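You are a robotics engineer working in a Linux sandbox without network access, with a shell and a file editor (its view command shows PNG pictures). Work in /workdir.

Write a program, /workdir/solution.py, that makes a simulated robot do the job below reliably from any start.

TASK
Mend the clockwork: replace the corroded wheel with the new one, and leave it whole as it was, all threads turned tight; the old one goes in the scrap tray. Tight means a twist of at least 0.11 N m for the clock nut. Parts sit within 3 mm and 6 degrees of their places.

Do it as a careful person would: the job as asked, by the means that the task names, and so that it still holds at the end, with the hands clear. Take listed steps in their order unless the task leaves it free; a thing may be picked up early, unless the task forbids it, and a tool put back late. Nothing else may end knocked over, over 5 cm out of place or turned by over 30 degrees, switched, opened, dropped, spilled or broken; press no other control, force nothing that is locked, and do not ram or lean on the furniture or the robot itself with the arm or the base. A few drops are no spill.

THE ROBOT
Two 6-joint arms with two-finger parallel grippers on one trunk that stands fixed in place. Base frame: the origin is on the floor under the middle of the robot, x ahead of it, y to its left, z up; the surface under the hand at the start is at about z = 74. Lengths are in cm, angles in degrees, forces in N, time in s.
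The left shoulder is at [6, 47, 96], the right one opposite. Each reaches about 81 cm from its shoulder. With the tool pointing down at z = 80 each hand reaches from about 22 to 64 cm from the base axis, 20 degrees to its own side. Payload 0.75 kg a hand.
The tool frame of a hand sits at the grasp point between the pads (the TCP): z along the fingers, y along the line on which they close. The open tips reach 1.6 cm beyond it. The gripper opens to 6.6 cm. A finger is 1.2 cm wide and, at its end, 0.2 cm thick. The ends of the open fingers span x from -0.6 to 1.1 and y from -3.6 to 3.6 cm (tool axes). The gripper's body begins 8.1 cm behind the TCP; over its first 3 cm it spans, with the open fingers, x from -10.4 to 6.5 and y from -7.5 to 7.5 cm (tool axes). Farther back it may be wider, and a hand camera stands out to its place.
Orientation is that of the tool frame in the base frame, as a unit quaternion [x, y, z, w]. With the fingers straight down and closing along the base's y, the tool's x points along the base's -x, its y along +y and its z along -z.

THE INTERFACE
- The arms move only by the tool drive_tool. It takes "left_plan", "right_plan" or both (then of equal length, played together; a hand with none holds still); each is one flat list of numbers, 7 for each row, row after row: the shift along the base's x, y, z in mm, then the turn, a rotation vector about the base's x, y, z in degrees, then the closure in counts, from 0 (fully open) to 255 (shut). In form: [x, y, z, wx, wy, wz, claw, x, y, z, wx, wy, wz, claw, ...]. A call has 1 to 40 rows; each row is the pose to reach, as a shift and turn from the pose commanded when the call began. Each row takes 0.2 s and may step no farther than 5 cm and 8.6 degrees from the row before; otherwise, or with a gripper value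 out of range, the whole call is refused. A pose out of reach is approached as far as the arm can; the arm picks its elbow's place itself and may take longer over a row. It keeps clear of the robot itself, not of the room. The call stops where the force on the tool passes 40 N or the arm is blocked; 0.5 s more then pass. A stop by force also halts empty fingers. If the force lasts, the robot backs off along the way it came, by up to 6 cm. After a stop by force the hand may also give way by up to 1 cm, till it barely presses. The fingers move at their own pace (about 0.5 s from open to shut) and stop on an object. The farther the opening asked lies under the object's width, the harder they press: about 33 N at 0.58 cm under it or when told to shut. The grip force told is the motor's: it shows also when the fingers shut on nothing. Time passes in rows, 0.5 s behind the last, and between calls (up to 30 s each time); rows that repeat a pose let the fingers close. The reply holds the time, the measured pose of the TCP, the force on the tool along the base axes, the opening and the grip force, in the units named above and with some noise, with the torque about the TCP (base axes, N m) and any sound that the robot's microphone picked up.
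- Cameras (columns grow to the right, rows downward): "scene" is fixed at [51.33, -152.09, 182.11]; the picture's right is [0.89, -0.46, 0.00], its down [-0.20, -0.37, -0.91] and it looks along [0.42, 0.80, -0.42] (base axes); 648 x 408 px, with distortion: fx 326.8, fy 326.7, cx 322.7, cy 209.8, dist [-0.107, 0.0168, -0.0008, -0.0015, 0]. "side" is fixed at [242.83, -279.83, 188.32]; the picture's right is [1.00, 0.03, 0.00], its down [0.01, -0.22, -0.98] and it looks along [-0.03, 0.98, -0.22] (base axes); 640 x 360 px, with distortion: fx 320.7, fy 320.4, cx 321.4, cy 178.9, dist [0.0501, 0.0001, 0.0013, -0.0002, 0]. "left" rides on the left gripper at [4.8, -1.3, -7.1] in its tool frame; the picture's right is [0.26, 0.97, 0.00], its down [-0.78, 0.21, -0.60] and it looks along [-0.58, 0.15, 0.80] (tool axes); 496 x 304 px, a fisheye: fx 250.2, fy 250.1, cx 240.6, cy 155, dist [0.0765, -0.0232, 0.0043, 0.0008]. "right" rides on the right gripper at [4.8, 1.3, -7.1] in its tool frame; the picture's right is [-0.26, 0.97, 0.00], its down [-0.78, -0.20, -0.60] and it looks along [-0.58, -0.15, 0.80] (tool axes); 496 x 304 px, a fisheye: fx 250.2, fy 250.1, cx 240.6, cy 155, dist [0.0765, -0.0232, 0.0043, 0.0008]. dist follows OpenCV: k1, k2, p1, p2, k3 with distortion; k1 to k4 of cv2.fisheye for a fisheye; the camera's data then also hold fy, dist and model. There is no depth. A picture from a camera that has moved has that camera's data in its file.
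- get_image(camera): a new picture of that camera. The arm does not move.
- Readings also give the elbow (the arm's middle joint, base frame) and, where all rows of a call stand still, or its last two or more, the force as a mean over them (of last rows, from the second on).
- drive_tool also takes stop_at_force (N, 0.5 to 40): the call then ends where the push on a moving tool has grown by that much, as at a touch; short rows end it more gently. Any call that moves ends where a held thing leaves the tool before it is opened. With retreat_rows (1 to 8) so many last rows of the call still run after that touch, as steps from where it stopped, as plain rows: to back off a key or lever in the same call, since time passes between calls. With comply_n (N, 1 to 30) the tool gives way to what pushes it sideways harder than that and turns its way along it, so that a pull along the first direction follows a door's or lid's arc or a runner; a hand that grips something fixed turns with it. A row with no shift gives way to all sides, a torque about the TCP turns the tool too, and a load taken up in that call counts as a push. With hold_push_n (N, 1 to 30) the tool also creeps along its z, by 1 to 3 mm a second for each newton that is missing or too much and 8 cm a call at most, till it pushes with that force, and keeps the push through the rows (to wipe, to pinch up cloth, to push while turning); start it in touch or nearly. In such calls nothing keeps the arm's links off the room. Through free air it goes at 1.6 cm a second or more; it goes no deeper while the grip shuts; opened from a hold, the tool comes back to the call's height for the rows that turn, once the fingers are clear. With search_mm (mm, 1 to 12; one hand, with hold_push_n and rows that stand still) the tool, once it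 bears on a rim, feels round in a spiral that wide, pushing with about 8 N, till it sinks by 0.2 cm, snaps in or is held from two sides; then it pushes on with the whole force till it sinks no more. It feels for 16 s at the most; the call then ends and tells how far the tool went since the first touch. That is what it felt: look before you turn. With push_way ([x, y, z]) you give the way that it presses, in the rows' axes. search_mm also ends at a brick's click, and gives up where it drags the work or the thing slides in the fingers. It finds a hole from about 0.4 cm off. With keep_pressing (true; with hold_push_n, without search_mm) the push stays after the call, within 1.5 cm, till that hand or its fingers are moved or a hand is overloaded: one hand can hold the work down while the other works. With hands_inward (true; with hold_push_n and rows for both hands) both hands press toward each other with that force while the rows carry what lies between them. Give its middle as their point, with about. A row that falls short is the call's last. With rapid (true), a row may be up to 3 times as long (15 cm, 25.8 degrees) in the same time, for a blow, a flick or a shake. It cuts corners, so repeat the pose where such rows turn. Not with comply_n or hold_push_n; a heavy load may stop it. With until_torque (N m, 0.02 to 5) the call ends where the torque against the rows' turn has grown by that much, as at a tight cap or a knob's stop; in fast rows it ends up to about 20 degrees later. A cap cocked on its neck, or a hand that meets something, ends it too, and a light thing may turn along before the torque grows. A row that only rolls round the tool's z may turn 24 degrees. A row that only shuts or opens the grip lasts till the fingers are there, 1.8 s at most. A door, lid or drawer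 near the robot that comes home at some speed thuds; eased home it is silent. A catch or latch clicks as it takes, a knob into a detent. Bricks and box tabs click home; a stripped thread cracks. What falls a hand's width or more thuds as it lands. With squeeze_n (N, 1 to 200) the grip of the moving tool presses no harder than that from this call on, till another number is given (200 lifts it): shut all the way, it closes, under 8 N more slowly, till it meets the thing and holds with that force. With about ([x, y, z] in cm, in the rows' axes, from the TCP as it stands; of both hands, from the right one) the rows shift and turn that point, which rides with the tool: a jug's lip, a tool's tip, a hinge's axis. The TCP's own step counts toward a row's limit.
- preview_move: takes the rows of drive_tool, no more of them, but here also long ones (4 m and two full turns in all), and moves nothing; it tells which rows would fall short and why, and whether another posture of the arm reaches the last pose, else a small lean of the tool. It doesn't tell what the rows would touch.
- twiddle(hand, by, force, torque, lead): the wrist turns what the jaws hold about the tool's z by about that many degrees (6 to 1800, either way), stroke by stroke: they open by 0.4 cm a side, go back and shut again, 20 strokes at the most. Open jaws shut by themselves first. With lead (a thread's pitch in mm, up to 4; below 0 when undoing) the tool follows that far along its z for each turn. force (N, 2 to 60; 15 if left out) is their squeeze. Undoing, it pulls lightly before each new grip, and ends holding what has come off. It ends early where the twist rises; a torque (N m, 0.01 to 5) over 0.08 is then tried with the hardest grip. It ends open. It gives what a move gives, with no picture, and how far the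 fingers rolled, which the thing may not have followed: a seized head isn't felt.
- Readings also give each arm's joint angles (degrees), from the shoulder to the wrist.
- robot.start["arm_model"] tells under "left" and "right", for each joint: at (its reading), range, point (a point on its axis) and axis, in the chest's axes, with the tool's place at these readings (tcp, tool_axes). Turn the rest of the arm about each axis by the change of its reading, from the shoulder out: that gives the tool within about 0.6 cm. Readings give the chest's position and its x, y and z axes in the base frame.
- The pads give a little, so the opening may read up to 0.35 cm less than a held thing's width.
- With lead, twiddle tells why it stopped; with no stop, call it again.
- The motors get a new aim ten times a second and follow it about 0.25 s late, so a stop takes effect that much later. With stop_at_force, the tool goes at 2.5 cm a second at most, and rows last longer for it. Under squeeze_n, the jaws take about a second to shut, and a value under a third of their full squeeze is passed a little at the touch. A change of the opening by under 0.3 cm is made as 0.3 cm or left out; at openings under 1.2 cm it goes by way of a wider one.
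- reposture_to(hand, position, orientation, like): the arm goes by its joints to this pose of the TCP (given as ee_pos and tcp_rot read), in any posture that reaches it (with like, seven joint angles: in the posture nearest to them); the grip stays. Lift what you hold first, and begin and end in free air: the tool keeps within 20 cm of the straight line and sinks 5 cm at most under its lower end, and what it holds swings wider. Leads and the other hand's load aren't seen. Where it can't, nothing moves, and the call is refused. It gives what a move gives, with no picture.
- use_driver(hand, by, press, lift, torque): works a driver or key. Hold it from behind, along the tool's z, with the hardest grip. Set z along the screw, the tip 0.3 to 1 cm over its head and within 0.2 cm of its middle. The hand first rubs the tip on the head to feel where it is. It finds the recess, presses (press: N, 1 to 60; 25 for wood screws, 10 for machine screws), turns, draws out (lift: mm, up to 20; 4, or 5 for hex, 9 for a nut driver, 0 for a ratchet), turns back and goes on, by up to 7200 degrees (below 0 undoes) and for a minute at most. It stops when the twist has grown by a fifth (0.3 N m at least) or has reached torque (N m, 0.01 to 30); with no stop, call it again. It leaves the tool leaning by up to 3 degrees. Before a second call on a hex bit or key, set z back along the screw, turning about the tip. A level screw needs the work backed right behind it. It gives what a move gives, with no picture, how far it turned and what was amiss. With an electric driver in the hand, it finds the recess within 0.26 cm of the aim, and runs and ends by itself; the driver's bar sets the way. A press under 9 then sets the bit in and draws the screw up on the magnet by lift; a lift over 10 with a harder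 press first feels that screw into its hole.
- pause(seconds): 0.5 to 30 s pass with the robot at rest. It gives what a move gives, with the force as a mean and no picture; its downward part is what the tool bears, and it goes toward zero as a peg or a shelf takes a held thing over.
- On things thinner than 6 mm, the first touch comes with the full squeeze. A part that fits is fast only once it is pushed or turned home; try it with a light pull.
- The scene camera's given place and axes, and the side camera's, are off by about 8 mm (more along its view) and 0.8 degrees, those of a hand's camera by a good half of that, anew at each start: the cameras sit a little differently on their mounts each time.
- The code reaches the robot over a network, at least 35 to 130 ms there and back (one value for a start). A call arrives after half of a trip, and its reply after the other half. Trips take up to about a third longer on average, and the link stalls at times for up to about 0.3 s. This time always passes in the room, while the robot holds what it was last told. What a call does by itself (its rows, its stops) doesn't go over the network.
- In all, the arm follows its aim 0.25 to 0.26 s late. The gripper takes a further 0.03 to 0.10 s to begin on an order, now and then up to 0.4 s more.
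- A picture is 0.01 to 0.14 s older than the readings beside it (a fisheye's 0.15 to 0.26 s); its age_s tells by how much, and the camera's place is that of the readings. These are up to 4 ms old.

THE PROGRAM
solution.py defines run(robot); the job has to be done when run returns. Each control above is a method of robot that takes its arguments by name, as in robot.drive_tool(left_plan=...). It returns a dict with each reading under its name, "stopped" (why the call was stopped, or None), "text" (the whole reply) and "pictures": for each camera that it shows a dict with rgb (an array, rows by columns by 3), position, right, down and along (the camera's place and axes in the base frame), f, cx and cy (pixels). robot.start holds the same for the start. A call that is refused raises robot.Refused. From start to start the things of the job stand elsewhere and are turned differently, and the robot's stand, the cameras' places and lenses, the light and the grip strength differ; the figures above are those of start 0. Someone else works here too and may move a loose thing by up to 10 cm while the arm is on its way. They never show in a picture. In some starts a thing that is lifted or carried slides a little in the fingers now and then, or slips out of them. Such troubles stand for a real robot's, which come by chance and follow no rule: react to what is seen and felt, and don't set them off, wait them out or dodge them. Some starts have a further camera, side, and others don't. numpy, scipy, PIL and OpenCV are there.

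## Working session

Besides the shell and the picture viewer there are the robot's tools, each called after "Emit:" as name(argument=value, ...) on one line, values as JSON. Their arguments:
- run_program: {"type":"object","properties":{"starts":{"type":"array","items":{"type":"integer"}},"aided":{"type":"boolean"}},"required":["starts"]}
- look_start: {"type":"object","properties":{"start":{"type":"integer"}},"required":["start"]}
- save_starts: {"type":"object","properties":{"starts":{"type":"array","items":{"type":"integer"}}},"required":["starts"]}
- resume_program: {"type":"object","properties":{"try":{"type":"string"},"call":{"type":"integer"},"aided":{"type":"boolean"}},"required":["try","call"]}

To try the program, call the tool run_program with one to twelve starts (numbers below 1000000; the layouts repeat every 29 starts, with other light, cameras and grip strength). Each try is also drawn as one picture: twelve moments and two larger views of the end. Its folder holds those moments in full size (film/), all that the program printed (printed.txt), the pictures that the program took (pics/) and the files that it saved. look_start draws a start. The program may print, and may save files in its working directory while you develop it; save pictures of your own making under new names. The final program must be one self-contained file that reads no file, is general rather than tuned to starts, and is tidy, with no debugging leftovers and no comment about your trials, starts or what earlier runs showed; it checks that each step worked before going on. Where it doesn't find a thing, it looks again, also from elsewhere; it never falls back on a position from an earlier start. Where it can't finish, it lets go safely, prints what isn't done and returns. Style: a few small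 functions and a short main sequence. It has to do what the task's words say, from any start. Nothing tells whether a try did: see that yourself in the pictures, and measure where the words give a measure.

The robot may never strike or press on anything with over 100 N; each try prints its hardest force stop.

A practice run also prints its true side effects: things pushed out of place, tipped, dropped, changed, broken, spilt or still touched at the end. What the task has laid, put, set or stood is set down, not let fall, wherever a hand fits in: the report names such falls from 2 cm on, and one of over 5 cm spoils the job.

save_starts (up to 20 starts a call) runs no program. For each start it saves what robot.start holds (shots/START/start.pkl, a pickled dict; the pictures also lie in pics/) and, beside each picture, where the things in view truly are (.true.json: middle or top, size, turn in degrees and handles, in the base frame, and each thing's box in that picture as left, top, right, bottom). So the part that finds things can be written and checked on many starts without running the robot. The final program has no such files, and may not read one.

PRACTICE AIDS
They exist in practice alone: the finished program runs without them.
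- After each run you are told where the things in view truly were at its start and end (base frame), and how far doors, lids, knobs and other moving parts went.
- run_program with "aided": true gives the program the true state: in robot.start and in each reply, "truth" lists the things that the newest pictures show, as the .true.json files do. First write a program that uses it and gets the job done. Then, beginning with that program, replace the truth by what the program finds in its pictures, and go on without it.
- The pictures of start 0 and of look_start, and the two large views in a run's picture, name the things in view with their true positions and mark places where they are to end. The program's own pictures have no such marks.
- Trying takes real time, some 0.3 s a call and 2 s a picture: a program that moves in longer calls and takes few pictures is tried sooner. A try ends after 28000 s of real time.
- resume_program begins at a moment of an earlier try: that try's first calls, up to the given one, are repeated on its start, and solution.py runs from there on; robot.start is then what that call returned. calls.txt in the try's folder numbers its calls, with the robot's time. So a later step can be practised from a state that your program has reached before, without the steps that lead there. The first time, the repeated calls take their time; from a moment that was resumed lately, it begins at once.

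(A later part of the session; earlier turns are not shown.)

Emit:
run_program(starts=[97,98,99,100,101,102,103,104,105,106,107,108])

```text
start 97: the program ran to its end; ended at 1187 s after 1012 calls; force stops 0; side effects: none; picture: runs/061_start97/film.png
truly, at the start (base frame, cm): clock movement middle [41.8, -4.5, 80.8], turned -121.0 degrees; hour wheel middle [41.8, -4.5, 83.3], turned -121.0 degrees; new wheel middle [42.1, 30.4, 74.9], turned 42.0 degrees; dial ring middle [42.4, -4.8, 83.2], turned -121.0 degrees; minute hand middle [44.6, -6.2, 85.8], turned -121.0 degrees; hour hand middle [43.8, -5.7, 84.7], turned -121.0 degrees; clock nut middle [41.8, -4.5, 87.1], turned -121.0 degrees; corroded wheel middle [40.8, -0.4, 81.7], turned -121.0 degrees; scrap tray top [47.0, -46.0, 74.4], turned -90.0 degrees; leaflet middle [69.1, 14.5, 87.3], turned 90.0 degrees
truly, at the end (base frame, cm): clock movement middle [41.8, -4.5, 80.8], turned -121.0 degrees; hour wheel middle [41.8, -4.4, 83.3], turned -115.0 degrees; new wheel middle [40.8, -0.4, 81.7], turned -4.0 degrees; dial ring middle [42.4, -4.8, 83.2], turned -121.0 degrees; minute hand middle [44.7, -6.1, 85.8], turned -119.0 degrees; hour hand middle [43.8, -5.6, 84.7], turned -119.0 degrees; clock nut middle [41.8, -4.5, 87.1], turned -102.0 degrees; corroded wheel middle [47.1, -45.9, 75.3], turned 135.0 degrees; scrap tray top [47.0, -46.0, 74.4], turned -90.0 degrees; scrap tray middle [47.0, -46.0, 75.2], turned -90.0 degrees
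The clock is mended.

start 98: the program ran to its end; ended at 1045 s after 872 calls; force stops 0; side effects: none; picture: runs/061_start98/film.png
truly, at the start (base frame, cm): clock movement middle [41.2, -10.9, 80.8], turned -55.0 degrees; hour wheel middle [41.2, -10.9, 83.3], turned -55.0 degrees; new wheel middle [43.0, 11.4, 74.9], turned -27.0 degrees; dial ring middle [41.7, -10.6, 83.2], turned -55.0 degrees; minute hand middle [43.9, -9.0, 85.8], turned -55.0 degrees; hour hand middle [43.1, -9.6, 84.7], turned -55.0 degrees; clock nut middle [41.2, -10.9, 87.1], turned -55.0 degrees; corroded wheel middle [37.1, -10.2, 81.7], turned -55.0 degrees; scrap tray top [47.0, -51.0, 74.4], turned -90.0 degrees
truly, at the end (base frame, cm): clock movement middle [41.2, -10.9, 80.8], turned -55.0 degrees; hour wheel middle [41.2, -10.9, 83.3], turned -48.0 degrees; new wheel middle [37.1, -10.2, 81.7], turned -112.0 degrees; dial ring middle [41.8, -10.5, 83.2], turned -55.0 degrees; minute hand middle [43.9, -9.1, 85.8], turned -56.0 degrees; hour hand middle [43.1, -9.6, 84.7], turned -54.0 degrees; clock nut middle [41.2, -10.9, 87.1], turned -113.0 degrees; corroded wheel middle [47.1, -51.0, 75.3], turned -135.0 degrees; scrap tray top [47.0, -51.0, 74.4], turned -90.0 degrees; scrap tray middle [47.0, -51.0, 75.2], turned -90.0 degrees
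The clock is mended.

start 99: the program ran to its end; ended at 1349 s after 1145 calls; force stops 0; side effects: none; picture: runs/061_start99/film.png
truly, at the start (base frame, cm): clock movement middle [47.6, 6.0, 80.8], turned -98.0 degrees; hour wheel middle [47.6, 6.0, 83.3], turned -98.0 degrees; new wheel middle [55.7, 41.3, 74.9], turned 128.0 degrees; dial ring middle [48.2, 5.9, 83.2], turned -98.0 degrees; minute hand middle [50.8, 5.5, 85.8], turned -98.0 degrees; hour hand middle [49.9, 5.7, 84.7], turned -98.0 degrees; clock nut middle [47.6, 6.0, 87.1], turned -98.0 degrees; corroded wheel middle [45.0, 9.4, 81.7], turned -98.0 degrees; scrap tray top [57.0, -31.0, 74.4], turned -90.0 degrees
truly, at the end (base frame, cm): clock movement middle [47.5, 6.0, 80.8], turned -98.0 degrees; hour wheel middle [47.6, 6.0, 83.3], turned -98.0 degrees; new wheel middle [45.1, 9.4, 81.7], turned 70.0 degrees; dial ring middle [48.3, 5.9, 83.2], turned -98.0 degrees; minute hand middle [50.8, 5.5, 85.8], turned -99.0 degrees; hour hand middle [49.8, 5.7, 84.7], turned -98.0 degrees; clock nut middle [47.5, 6.0, 87.1], turned -97.0 degrees; corroded wheel middle [57.2, -31.0, 75.3], turned -22.0 degrees; scrap tray top [57.0, -31.0, 74.4], turned -90.0 degrees; scrap tray middle [57.0, -31.0, 75.2], turned -90.0 degrees
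The clock is mended.

start 100: the program ran to its end; ended at 1081 s after 904 calls; force stops 0; side effects: none; picture: runs/061_start100/film.png
truly, at the start (base frame, cm): clock movement middle [47.4, -9.7, 80.8], turned -112.0 degrees; hour wheel middle [47.4, -9.7, 83.3], turned -112.0 degrees; new wheel middle [56.4, 26.0, 74.9], turned -9.0 degrees; dial ring middle [48.0, -9.9, 83.2], turned -112.0 degrees; minute hand middle [50.4, -10.9, 85.8], turned -112.0 degrees; hour hand middle [49.5, -10.5, 84.7], turned -112.0 degrees; clock nut middle [47.4, -9.7, 87.1], turned -112.0 degrees; corroded wheel middle [45.8, -5.8, 81.7], turned -112.0 degrees; scrap tray top [52.0, -46.0, 74.4], turned -90.0 degrees
truly, at the end (base frame, cm): clock movement middle [47.4, -9.7, 80.8], turned -112.0 degrees; hour wheel middle [47.4, -9.6, 83.3], turned -119.0 degrees; new wheel middle [45.8, -5.8, 81.7], turned 74.0 degrees; dial ring middle [48.0, -9.9, 83.2], turned -112.0 degrees; minute hand middle [50.4, -11.0, 85.8], turned -113.0 degrees; hour hand middle [49.5, -10.5, 84.7], turned -112.0 degrees; clock nut middle [47.4, -9.7, 87.1], turned -15.0 degrees; corroded wheel middle [51.8, -46.1, 75.3], turned -135.0 degrees; scrap tray top [52.0, -46.0, 74.4], turned -90.0 degrees; scrap tray middle [52.0, -46.0, 75.2], turned -90.0 degrees
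The clock is mended.

start 101: the program ran to its end; ended at 1161 s after 1004 calls; force stops 0; side effects: none; picture: runs/061_start101/film.png
truly, at the start (base frame, cm): clock movement middle [41.1, -1.9, 80.8], turned -89.0 degrees; hour wheel middle [41.1, -1.9, 83.3], turned -89.0 degrees; new wheel middle [50.9, 19.9, 74.9], turned -102.0 degrees; dial ring middle [41.8, -1.9, 83.2], turned -89.0 degrees; minute hand middle [44.4, -1.8, 85.8], turned -89.0 degrees; hour hand middle [43.4, -1.9, 84.7], turned -89.0 degrees; clock nut middle [41.1, -1.9, 87.1], turned -89.0 degrees; corroded wheel middle [38.0, 1.0, 81.7], turned -89.0 degrees; scrap tray top [43.7, -24.1, 74.4], turned -33.0 degrees; scrap tray middle [43.7, -24.1, 75.2], turned -33.0 degrees
truly, at the end (base frame, cm): clock movement middle [41.1, -1.9, 80.8], turned -89.0 degrees; hour wheel middle [41.1, -1.9, 83.3], turned -86.0 degrees; new wheel middle [38.1, 1.0, 81.7], turned -145.0 degrees; dial ring middle [41.7, -1.9, 83.2], turned -89.0 degrees; minute hand middle [44.4, -1.8, 85.8], turned -88.0 degrees; hour hand middle [43.4, -1.8, 84.7], turned -88.0 degrees; clock nut middle [41.1, -1.9, 87.1], turned -70.0 degrees; corroded wheel middle [43.6, -24.2, 75.3], turned 165.0 degrees; scrap tray top [43.7, -24.1, 74.4], turned -33.0 degrees; scrap tray middle [43.7, -24.1, 75.2], turned -33.0 degrees; leaflet middle [66.8, -45.2, 87.3], turned -92.0 degrees
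The clock is mended.

start 102: the program ran to its end; ended at 812 s after 655 calls; force stops 1, the hardest at 40 N; side effects: movement is still touched; picture: runs/061_start102/film.png
truly, at the start (base frame, cm): clock movement middle [38.9, 0.6, 80.8], turned -96.0 degrees; hour wheel middle [38.9, 0.6, 83.3], turned -96.0 degrees; new wheel middle [56.7, 13.2, 74.9], turned 162.0 degrees; dial ring middle [39.6, 0.5, 83.2], turned -96.0 degrees; minute hand middle [42.2, 0.3, 85.8], turned -96.0 degrees; hour hand middle [41.2, 0.4, 84.7], turned -96.0 degrees; clock nut middle [38.9, 0.6, 87.1], turned -96.0 degrees; corroded wheel middle [36.2, 3.8, 81.7], turned -96.0 degrees; scrap tray top [52.0, -46.0, 74.4], turned -90.0 degrees
truly, at the end (base frame, cm): clock movement middle [37.1, 3.2, 80.8], turned -109.0 degrees; hour wheel middle [33.7, 25.2, 75.8], turned -85.0 degrees; new wheel middle [30.0, -14.7, 74.9], turned 176.0 degrees; dial ring middle [34.4, 26.0, 74.4], turned -62.0 degrees; minute hand middle [48.1, 18.8, 74.5], turned -88.0 degrees; hour hand middle [48.5, 26.7, 74.5], turned -120.0 degrees; clock nut middle [45.4, 32.6, 74.7], turned -97.0 degrees; corroded wheel middle [52.3, -46.2, 75.3], turned -150.0 degrees; scrap tray top [52.0, -46.0, 74.4], turned -90.0 degrees; scrap tray middle [52.0, -46.0, 75.2], turned -90.0 degrees
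Stopped: the left arm was stopped on its way. Not done: fit the new wheel; put the front back and tighten the nut; set the minute hand to twelve.

start 103: the program ran to its end; ended at 1094 s after 970 calls; force stops 0; side effects: none; picture: runs/061_start103/film.png
truly, at the start (base frame, cm): clock movement middle [43.6, -2.8, 80.8], turned -71.0 degrees; hour wheel middle [43.6, -2.8, 83.3], turned -71.0 degrees; new wheel middle [52.4, 20.5, 74.9], turned 108.0 degrees; dial ring middle [44.2, -2.6, 83.2], turned -71.0 degrees; minute hand middle [46.7, -1.7, 85.8], turned -71.0 degrees; hour hand middle [45.8, -2.0, 84.7], turned -71.0 degrees; clock nut middle [43.6, -2.8, 87.1], turned -71.0 degrees; corroded wheel middle [39.8, -1.0, 81.7], turned -71.0 degrees; scrap tray top [52.0, -36.0, 74.4], turned -90.0 degrees
truly, at the end (base frame, cm): clock movement middle [43.6, -2.8, 80.8], turned -71.0 degrees; hour wheel middle [43.6, -2.8, 83.3], turned -77.0 degrees; new wheel middle [39.7, -1.0, 81.7], turned 169.0 degrees; dial ring middle [44.2, -2.5, 83.2], turned -71.0 degrees; minute hand middle [46.7, -1.8, 85.8], turned -73.0 degrees; hour hand middle [45.7, -1.9, 84.7], turned -69.0 degrees; clock nut middle [43.6, -2.8, 87.1], turned -17.0 degrees; corroded wheel middle [52.2, -36.0, 75.3], turned 48.0 degrees; scrap tray top [52.0, -36.0, 74.4], turned -90.0 degrees; scrap tray middle [52.0, -36.0, 75.2], turned -90.0 degrees
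The clock is mended.

start 104: the program ran to its end; ended at 1507 s after 1126 calls; force stops 0; side effects: none; picture: runs/061_start104/film.png
truly, at the start (base frame, cm): clock movement middle [46.5, 9.6, 80.8], turned -116.0 degrees; hour wheel middle [46.5, 9.6, 83.3], turned -116.0 degrees; new wheel middle [35.8, 32.6, 74.9], turned 149.0 degrees; dial ring middle [47.1, 9.3, 83.2], turned -116.0 degrees; minute hand middle [49.5, 8.2, 85.8], turned -116.0 degrees; hour hand middle [48.6, 8.6, 84.7], turned -116.0 degrees; clock nut middle [46.5, 9.6, 87.1], turned -116.0 degrees; corroded wheel middle [45.1, 13.6, 81.7], turned -116.0 degrees; scrap tray top [52.0, -36.0, 74.4], turned -90.0 degrees
truly, at the end (base frame, cm): clock movement middle [46.5, 9.6, 80.8], turned -116.0 degrees; hour wheel middle [46.5, 9.6, 83.3], turned 166.0 degrees; new wheel middle [45.1, 13.6, 81.7], turned 109.0 degrees; dial ring middle [47.1, 9.3, 83.2], turned -116.0 degrees; minute hand middle [49.4, 8.1, 85.8], turned -118.0 degrees; hour hand middle [48.6, 8.5, 84.7], turned -118.0 degrees; clock nut middle [46.5, 9.6, 87.1], turned -133.0 degrees; corroded wheel middle [52.2, -36.0, 75.3], turned -150.0 degrees; scrap tray top [52.0, -36.0, 74.4], turned -90.0 degrees; scrap tray middle [52.0, -36.0, 75.2], turned -90.0 degrees
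The clock is mended.

start 105: the program ran to its end; ended at 2848 s after 2023 calls; force stops 0; side effects: none; picture: runs/061_start105/film.png
truly, at the start (base frame, cm): clock movement middle [42.7, -14.1, 80.8], turned -65.0 degrees; hour wheel middle [42.7, -14.1, 83.3], turned -65.0 degrees; new wheel middle [39.9, 6.8, 74.9], turned 134.0 degrees; dial ring middle [43.4, -13.8, 83.2], turned -65.0 degrees; minute hand middle [45.7, -12.7, 85.8], turned -65.0 degrees; hour hand middle [44.8, -13.1, 84.7], turned -65.0 degrees; clock nut middle [42.7, -14.1, 87.1], turned -65.0 degrees; corroded wheel middle [38.8, -12.7, 81.7], turned -65.0 degrees; scrap tray top [47.0, -41.0, 74.4], turned -90.0 degrees; scrap tray middle [47.0, -41.0, 75.2], turned -90.0 degrees
truly, at the end (base frame, cm): clock movement middle [42.7, -14.1, 80.8], turned -65.0 degrees; hour wheel middle [42.8, -14.1, 83.3], turned -66.0 degrees; new wheel middle [38.8, -12.7, 81.7], turned 41.0 degrees; dial ring middle [43.4, -13.8, 83.2], turned -65.0 degrees; minute hand middle [45.8, -12.8, 85.8], turned -66.0 degrees; hour hand middle [44.8, -13.1, 84.7], turned -64.0 degrees; clock nut middle [42.7, -14.1, 87.1], turned -17.0 degrees; corroded wheel middle [46.8, -41.2, 75.3], turned -45.0 degrees; scrap tray top [47.0, -41.0, 74.4], turned -90.0 degrees; scrap tray middle [47.0, -41.0, 75.2], turned -90.0 degrees
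truly, parts that move: wool winder cone turns from 0 (shut) to 360 (open) degrees: 0 at the start, 0 to 0 on the way, 0 at the end
The clock is mended.

start 106: the program ran to its end; ended at 1227 s after 921 calls; force stops 0; side effects: none; picture: runs/061_start106/film.png
truly, at the start (base frame, cm): clock movement middle [40.5, -9.2, 80.8], turned -86.0 degrees; hour wheel middle [40.5, -9.2, 83.3], turned -86.0 degrees; new wheel middle [40.4, 31.4, 74.9], turned 178.0 degrees; dial ring middle [41.2, -9.1, 83.2], turned -86.0 degrees; minute hand middle [43.8, -8.9, 85.8], turned -86.0 degrees; hour hand middle [42.8, -9.0, 84.7], turned -86.0 degrees; clock nut middle [40.5, -9.2, 87.1], turned -86.0 degrees; corroded wheel middle [37.4, -6.4, 81.7], turned -86.0 degrees; scrap tray top [47.0, -46.0, 74.4], turned -90.0 degrees; scrap tray middle [47.0, -46.0, 75.2], turned -90.0 degrees; leaflet middle [64.3, -48.9, 87.3], turned -89.0 degrees
truly, at the end (base frame, cm): clock movement middle [40.5, -9.2, 80.8], turned -86.0 degrees; hour wheel middle [40.5, -9.1, 83.3], turned -76.0 degrees; new wheel middle [37.4, -6.4, 81.7], turned 172.0 degrees; dial ring middle [41.2, -9.1, 83.2], turned -86.0 degrees; minute hand middle [43.8, -9.1, 85.8], turned -88.0 degrees; hour hand middle [42.9, -9.0, 84.7], turned -87.0 degrees; clock nut middle [40.5, -9.2, 87.1], turned -81.0 degrees; corroded wheel middle [47.1, -46.5, 75.3], turned -135.0 degrees; scrap tray top [47.0, -46.0, 74.4], turned -90.0 degrees; scrap tray middle [47.0, -46.0, 75.2], turned -90.0 degrees; leaflet middle [64.3, -48.9, 87.3], turned -89.0 degrees
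truly, parts that move: wool winder cone turns from 0 (shut) to 360 (open) degrees: 0 at the start, 0 to 0 on the way, 0 at the end
The clock is mended.

start 107: the program ran to its end; ended at 1241 s after 1031 calls; force stops 0; side effects: none; picture: runs/061_start107/film.png
truly, at the start (base frame, cm): clock movement middle [44.7, -12.4, 80.8], turned -36.0 degrees; hour wheel middle [44.7, -12.4, 83.3], turned -36.0 degrees; new wheel middle [44.1, 19.8, 74.9], turned 92.0 degrees; dial ring middle [45.1, -11.9, 83.2], turned -36.0 degrees; minute hand middle [46.7, -9.8, 85.8], turned -36.0 degrees; hour hand middle [46.1, -10.6, 84.7], turned -36.0 degrees; clock nut middle [44.7, -12.4, 87.1], turned -36.0 degrees; corroded wheel middle [40.5, -13.1, 81.7], turned -36.0 degrees; scrap tray top [52.0, -46.0, 74.4], turned -90.0 degrees; scrap tray middle [52.0, -46.0, 75.2], turned -90.0 degrees; leaflet middle [74.1, -43.3, 87.3], turned -88.0 degrees
truly, at the end (base frame, cm): clock movement middle [44.7, -12.4, 80.8], turned -36.0 degrees; hour wheel middle [44.7, -12.4, 83.3], turned -43.0 degrees; new wheel middle [40.6, -13.1, 81.7], turned 10.0 degrees; dial ring middle [45.1, -11.9, 83.2], turned -36.0 degrees; minute hand middle [46.7, -9.8, 85.8], turned -36.0 degrees; hour hand middle [46.1, -10.6, 84.7], turned -37.0 degrees; clock nut middle [44.7, -12.4, 87.1], turned -44.0 degrees; corroded wheel middle [52.0, -46.0, 75.3], turned 30.0 degrees; scrap tray top [52.0, -46.0, 74.4], turned -90.0 degrees; scrap tray middle [52.0, -46.0, 75.2], turned -90.0 degrees
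The clock is mended.

start 108: the program ran to its end; ended at 1206 s after 994 calls; force stops 0; side effects: none; picture: runs/061_start108/film.png
truly, at the start (base frame, cm): clock movement middle [40.4, 3.3, 80.8], turned -62.0 degrees; hour wheel middle [40.4, 3.3, 83.3], turned -62.0 degrees; new wheel middle [43.2, 30.7, 74.9], turned 128.0 degrees; dial ring middle [41.0, 3.6, 83.2], turned -62.0 degrees; minute hand middle [43.3, 4.8, 85.8], turned -62.0 degrees; hour hand middle [42.4, 4.4, 84.7], turned -62.0 degrees; clock nut middle [40.4, 3.3, 87.1], turned -62.0 degrees; corroded wheel middle [36.4, 4.5, 81.7], turned -62.0 degrees; scrap tray top [47.0, -41.0, 74.4], turned -90.0 degrees; scrap tray middle [47.0, -41.0, 75.2], turned -90.0 degrees
truly, at the end (base frame, cm): clock movement middle [40.4, 3.3, 80.8], turned -62.0 degrees; hour wheel middle [40.4, 3.2, 83.3], turned -69.0 degrees; new wheel middle [36.4, 4.4, 81.7], turned 144.0 degrees; dial ring middle [41.0, 3.5, 83.2], turned -62.0 degrees; minute hand middle [43.3, 4.8, 85.8], turned -62.0 degrees; hour hand middle [42.4, 4.4, 84.7], turned -62.0 degrees; clock nut middle [40.4, 3.3, 87.1], turned 5.0 degrees; corroded wheel middle [47.4, -40.9, 75.3], turned -74.0 degrees; scrap tray top [47.0, -41.0, 74.4], turned -90.0 degrees; scrap tray middle [47.0, -41.0, 75.2], turned -90.0 degrees
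The clock is mended.
```

```bash
cd /workdir; ls runs | tail -15; ls runs/061_start102 runs/061_start102/pics | head -100; cat runs/061_start102/printed.txt; tail -30 runs/061_start102/calls.txt | cut -c1-300
```

```text
060_start94
060_start95
060_start96
061_start100
061_start101
061_start102
061_start103
061_start104
061_start105
061_start106
061_start107
061_start108
061_start97
061_start98
061_start99
runs/061_start102:
calls.txt
film
film.png
pics
printed.txt
solution.py

runs/061_start102/pics:
000_left.json
000_left.png
000_right.json
000_right.png
000_scene.json
000_scene.png
000_side.json
000_side.png
010_left.json
010_left.png
012_left.json
012_left.png
014_left.json
014_left.png
018_left.json
018_left.png
022_left.json
022_left.png
025_left.json
025_left.png
030_left.json
030_left.png
034_left.json
034_left.png
041_right.json
041_right.png
043_right.json
043_right.png
046_right.json
046_right.png
049_right.json
049_right.png
053_right.json
053_right.png
058_right.json
058_right.png
062_right.json
062_right.png
069_left.json
069_left.png
074_left.json
074_left.png
079_left.json
079_left.png
084_left.json
084_left.png
088_left.json
088_left.png
091_left.json
091_left.png
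096_right.json
096_right.png
100_right.json
100_right.png
103_right.json
103_right.png
108_left.json
108_left.png
227_left.json
227_left.png
231_left.json
231_left.png
278_left.json
278_left.png
282_left.json
282_left.png
337_left.json
337_left.png
341_left.json
341_left.png
382_left.json
382_left.png
419_left.json
419_left.png
472_left.json
472_left.png
477_left.json
477_left.png
538_left.json
538_left.png
546_right.json
546_right.png
549_right.json
549_right.png
594_right.json
594_right.png
599_right.json
599_right.png
604_left.json
604_left.png
612_left.json
Stopped: the left arm was stopped on its way. Not done: fit the new wheel; put the front back and tighten the nut; set the minute hand to twelve.
626 775.3 s get_image
627 777.5 s drive_tool
628 778.7 s drive_tool
629 780.4 s drive_tool
630 782.0 s drive_tool
631 783.6 s drive_tool
632 784.9 s drive_tool
633 786.5 s drive_tool
634 788.3 s drive_tool
635 789.7 s drive_tool
636 790.9 s drive_tool
637 792.1 s drive_tool
638 793.0 s drive_tool
639 793.8 s drive_tool
640 794.6 s drive_tool
641 795.4 s drive_tool
642 796.3 s drive_tool
643 797.1 s drive_tool
644 797.9 s drive_tool
645 798.7 s drive_tool
646 799.6 s drive_tool
647 800.4 s drive_tool
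648 801.2 s drive_tool
649 802.6 s drive_tool
650 803.9 s drive_tool
651 807.1 s drive_tool
652 807.9 s drive_tool
653 809.3 s drive_tool
654 810.6 s drive_tool
655 812.0 s drive_tool
```

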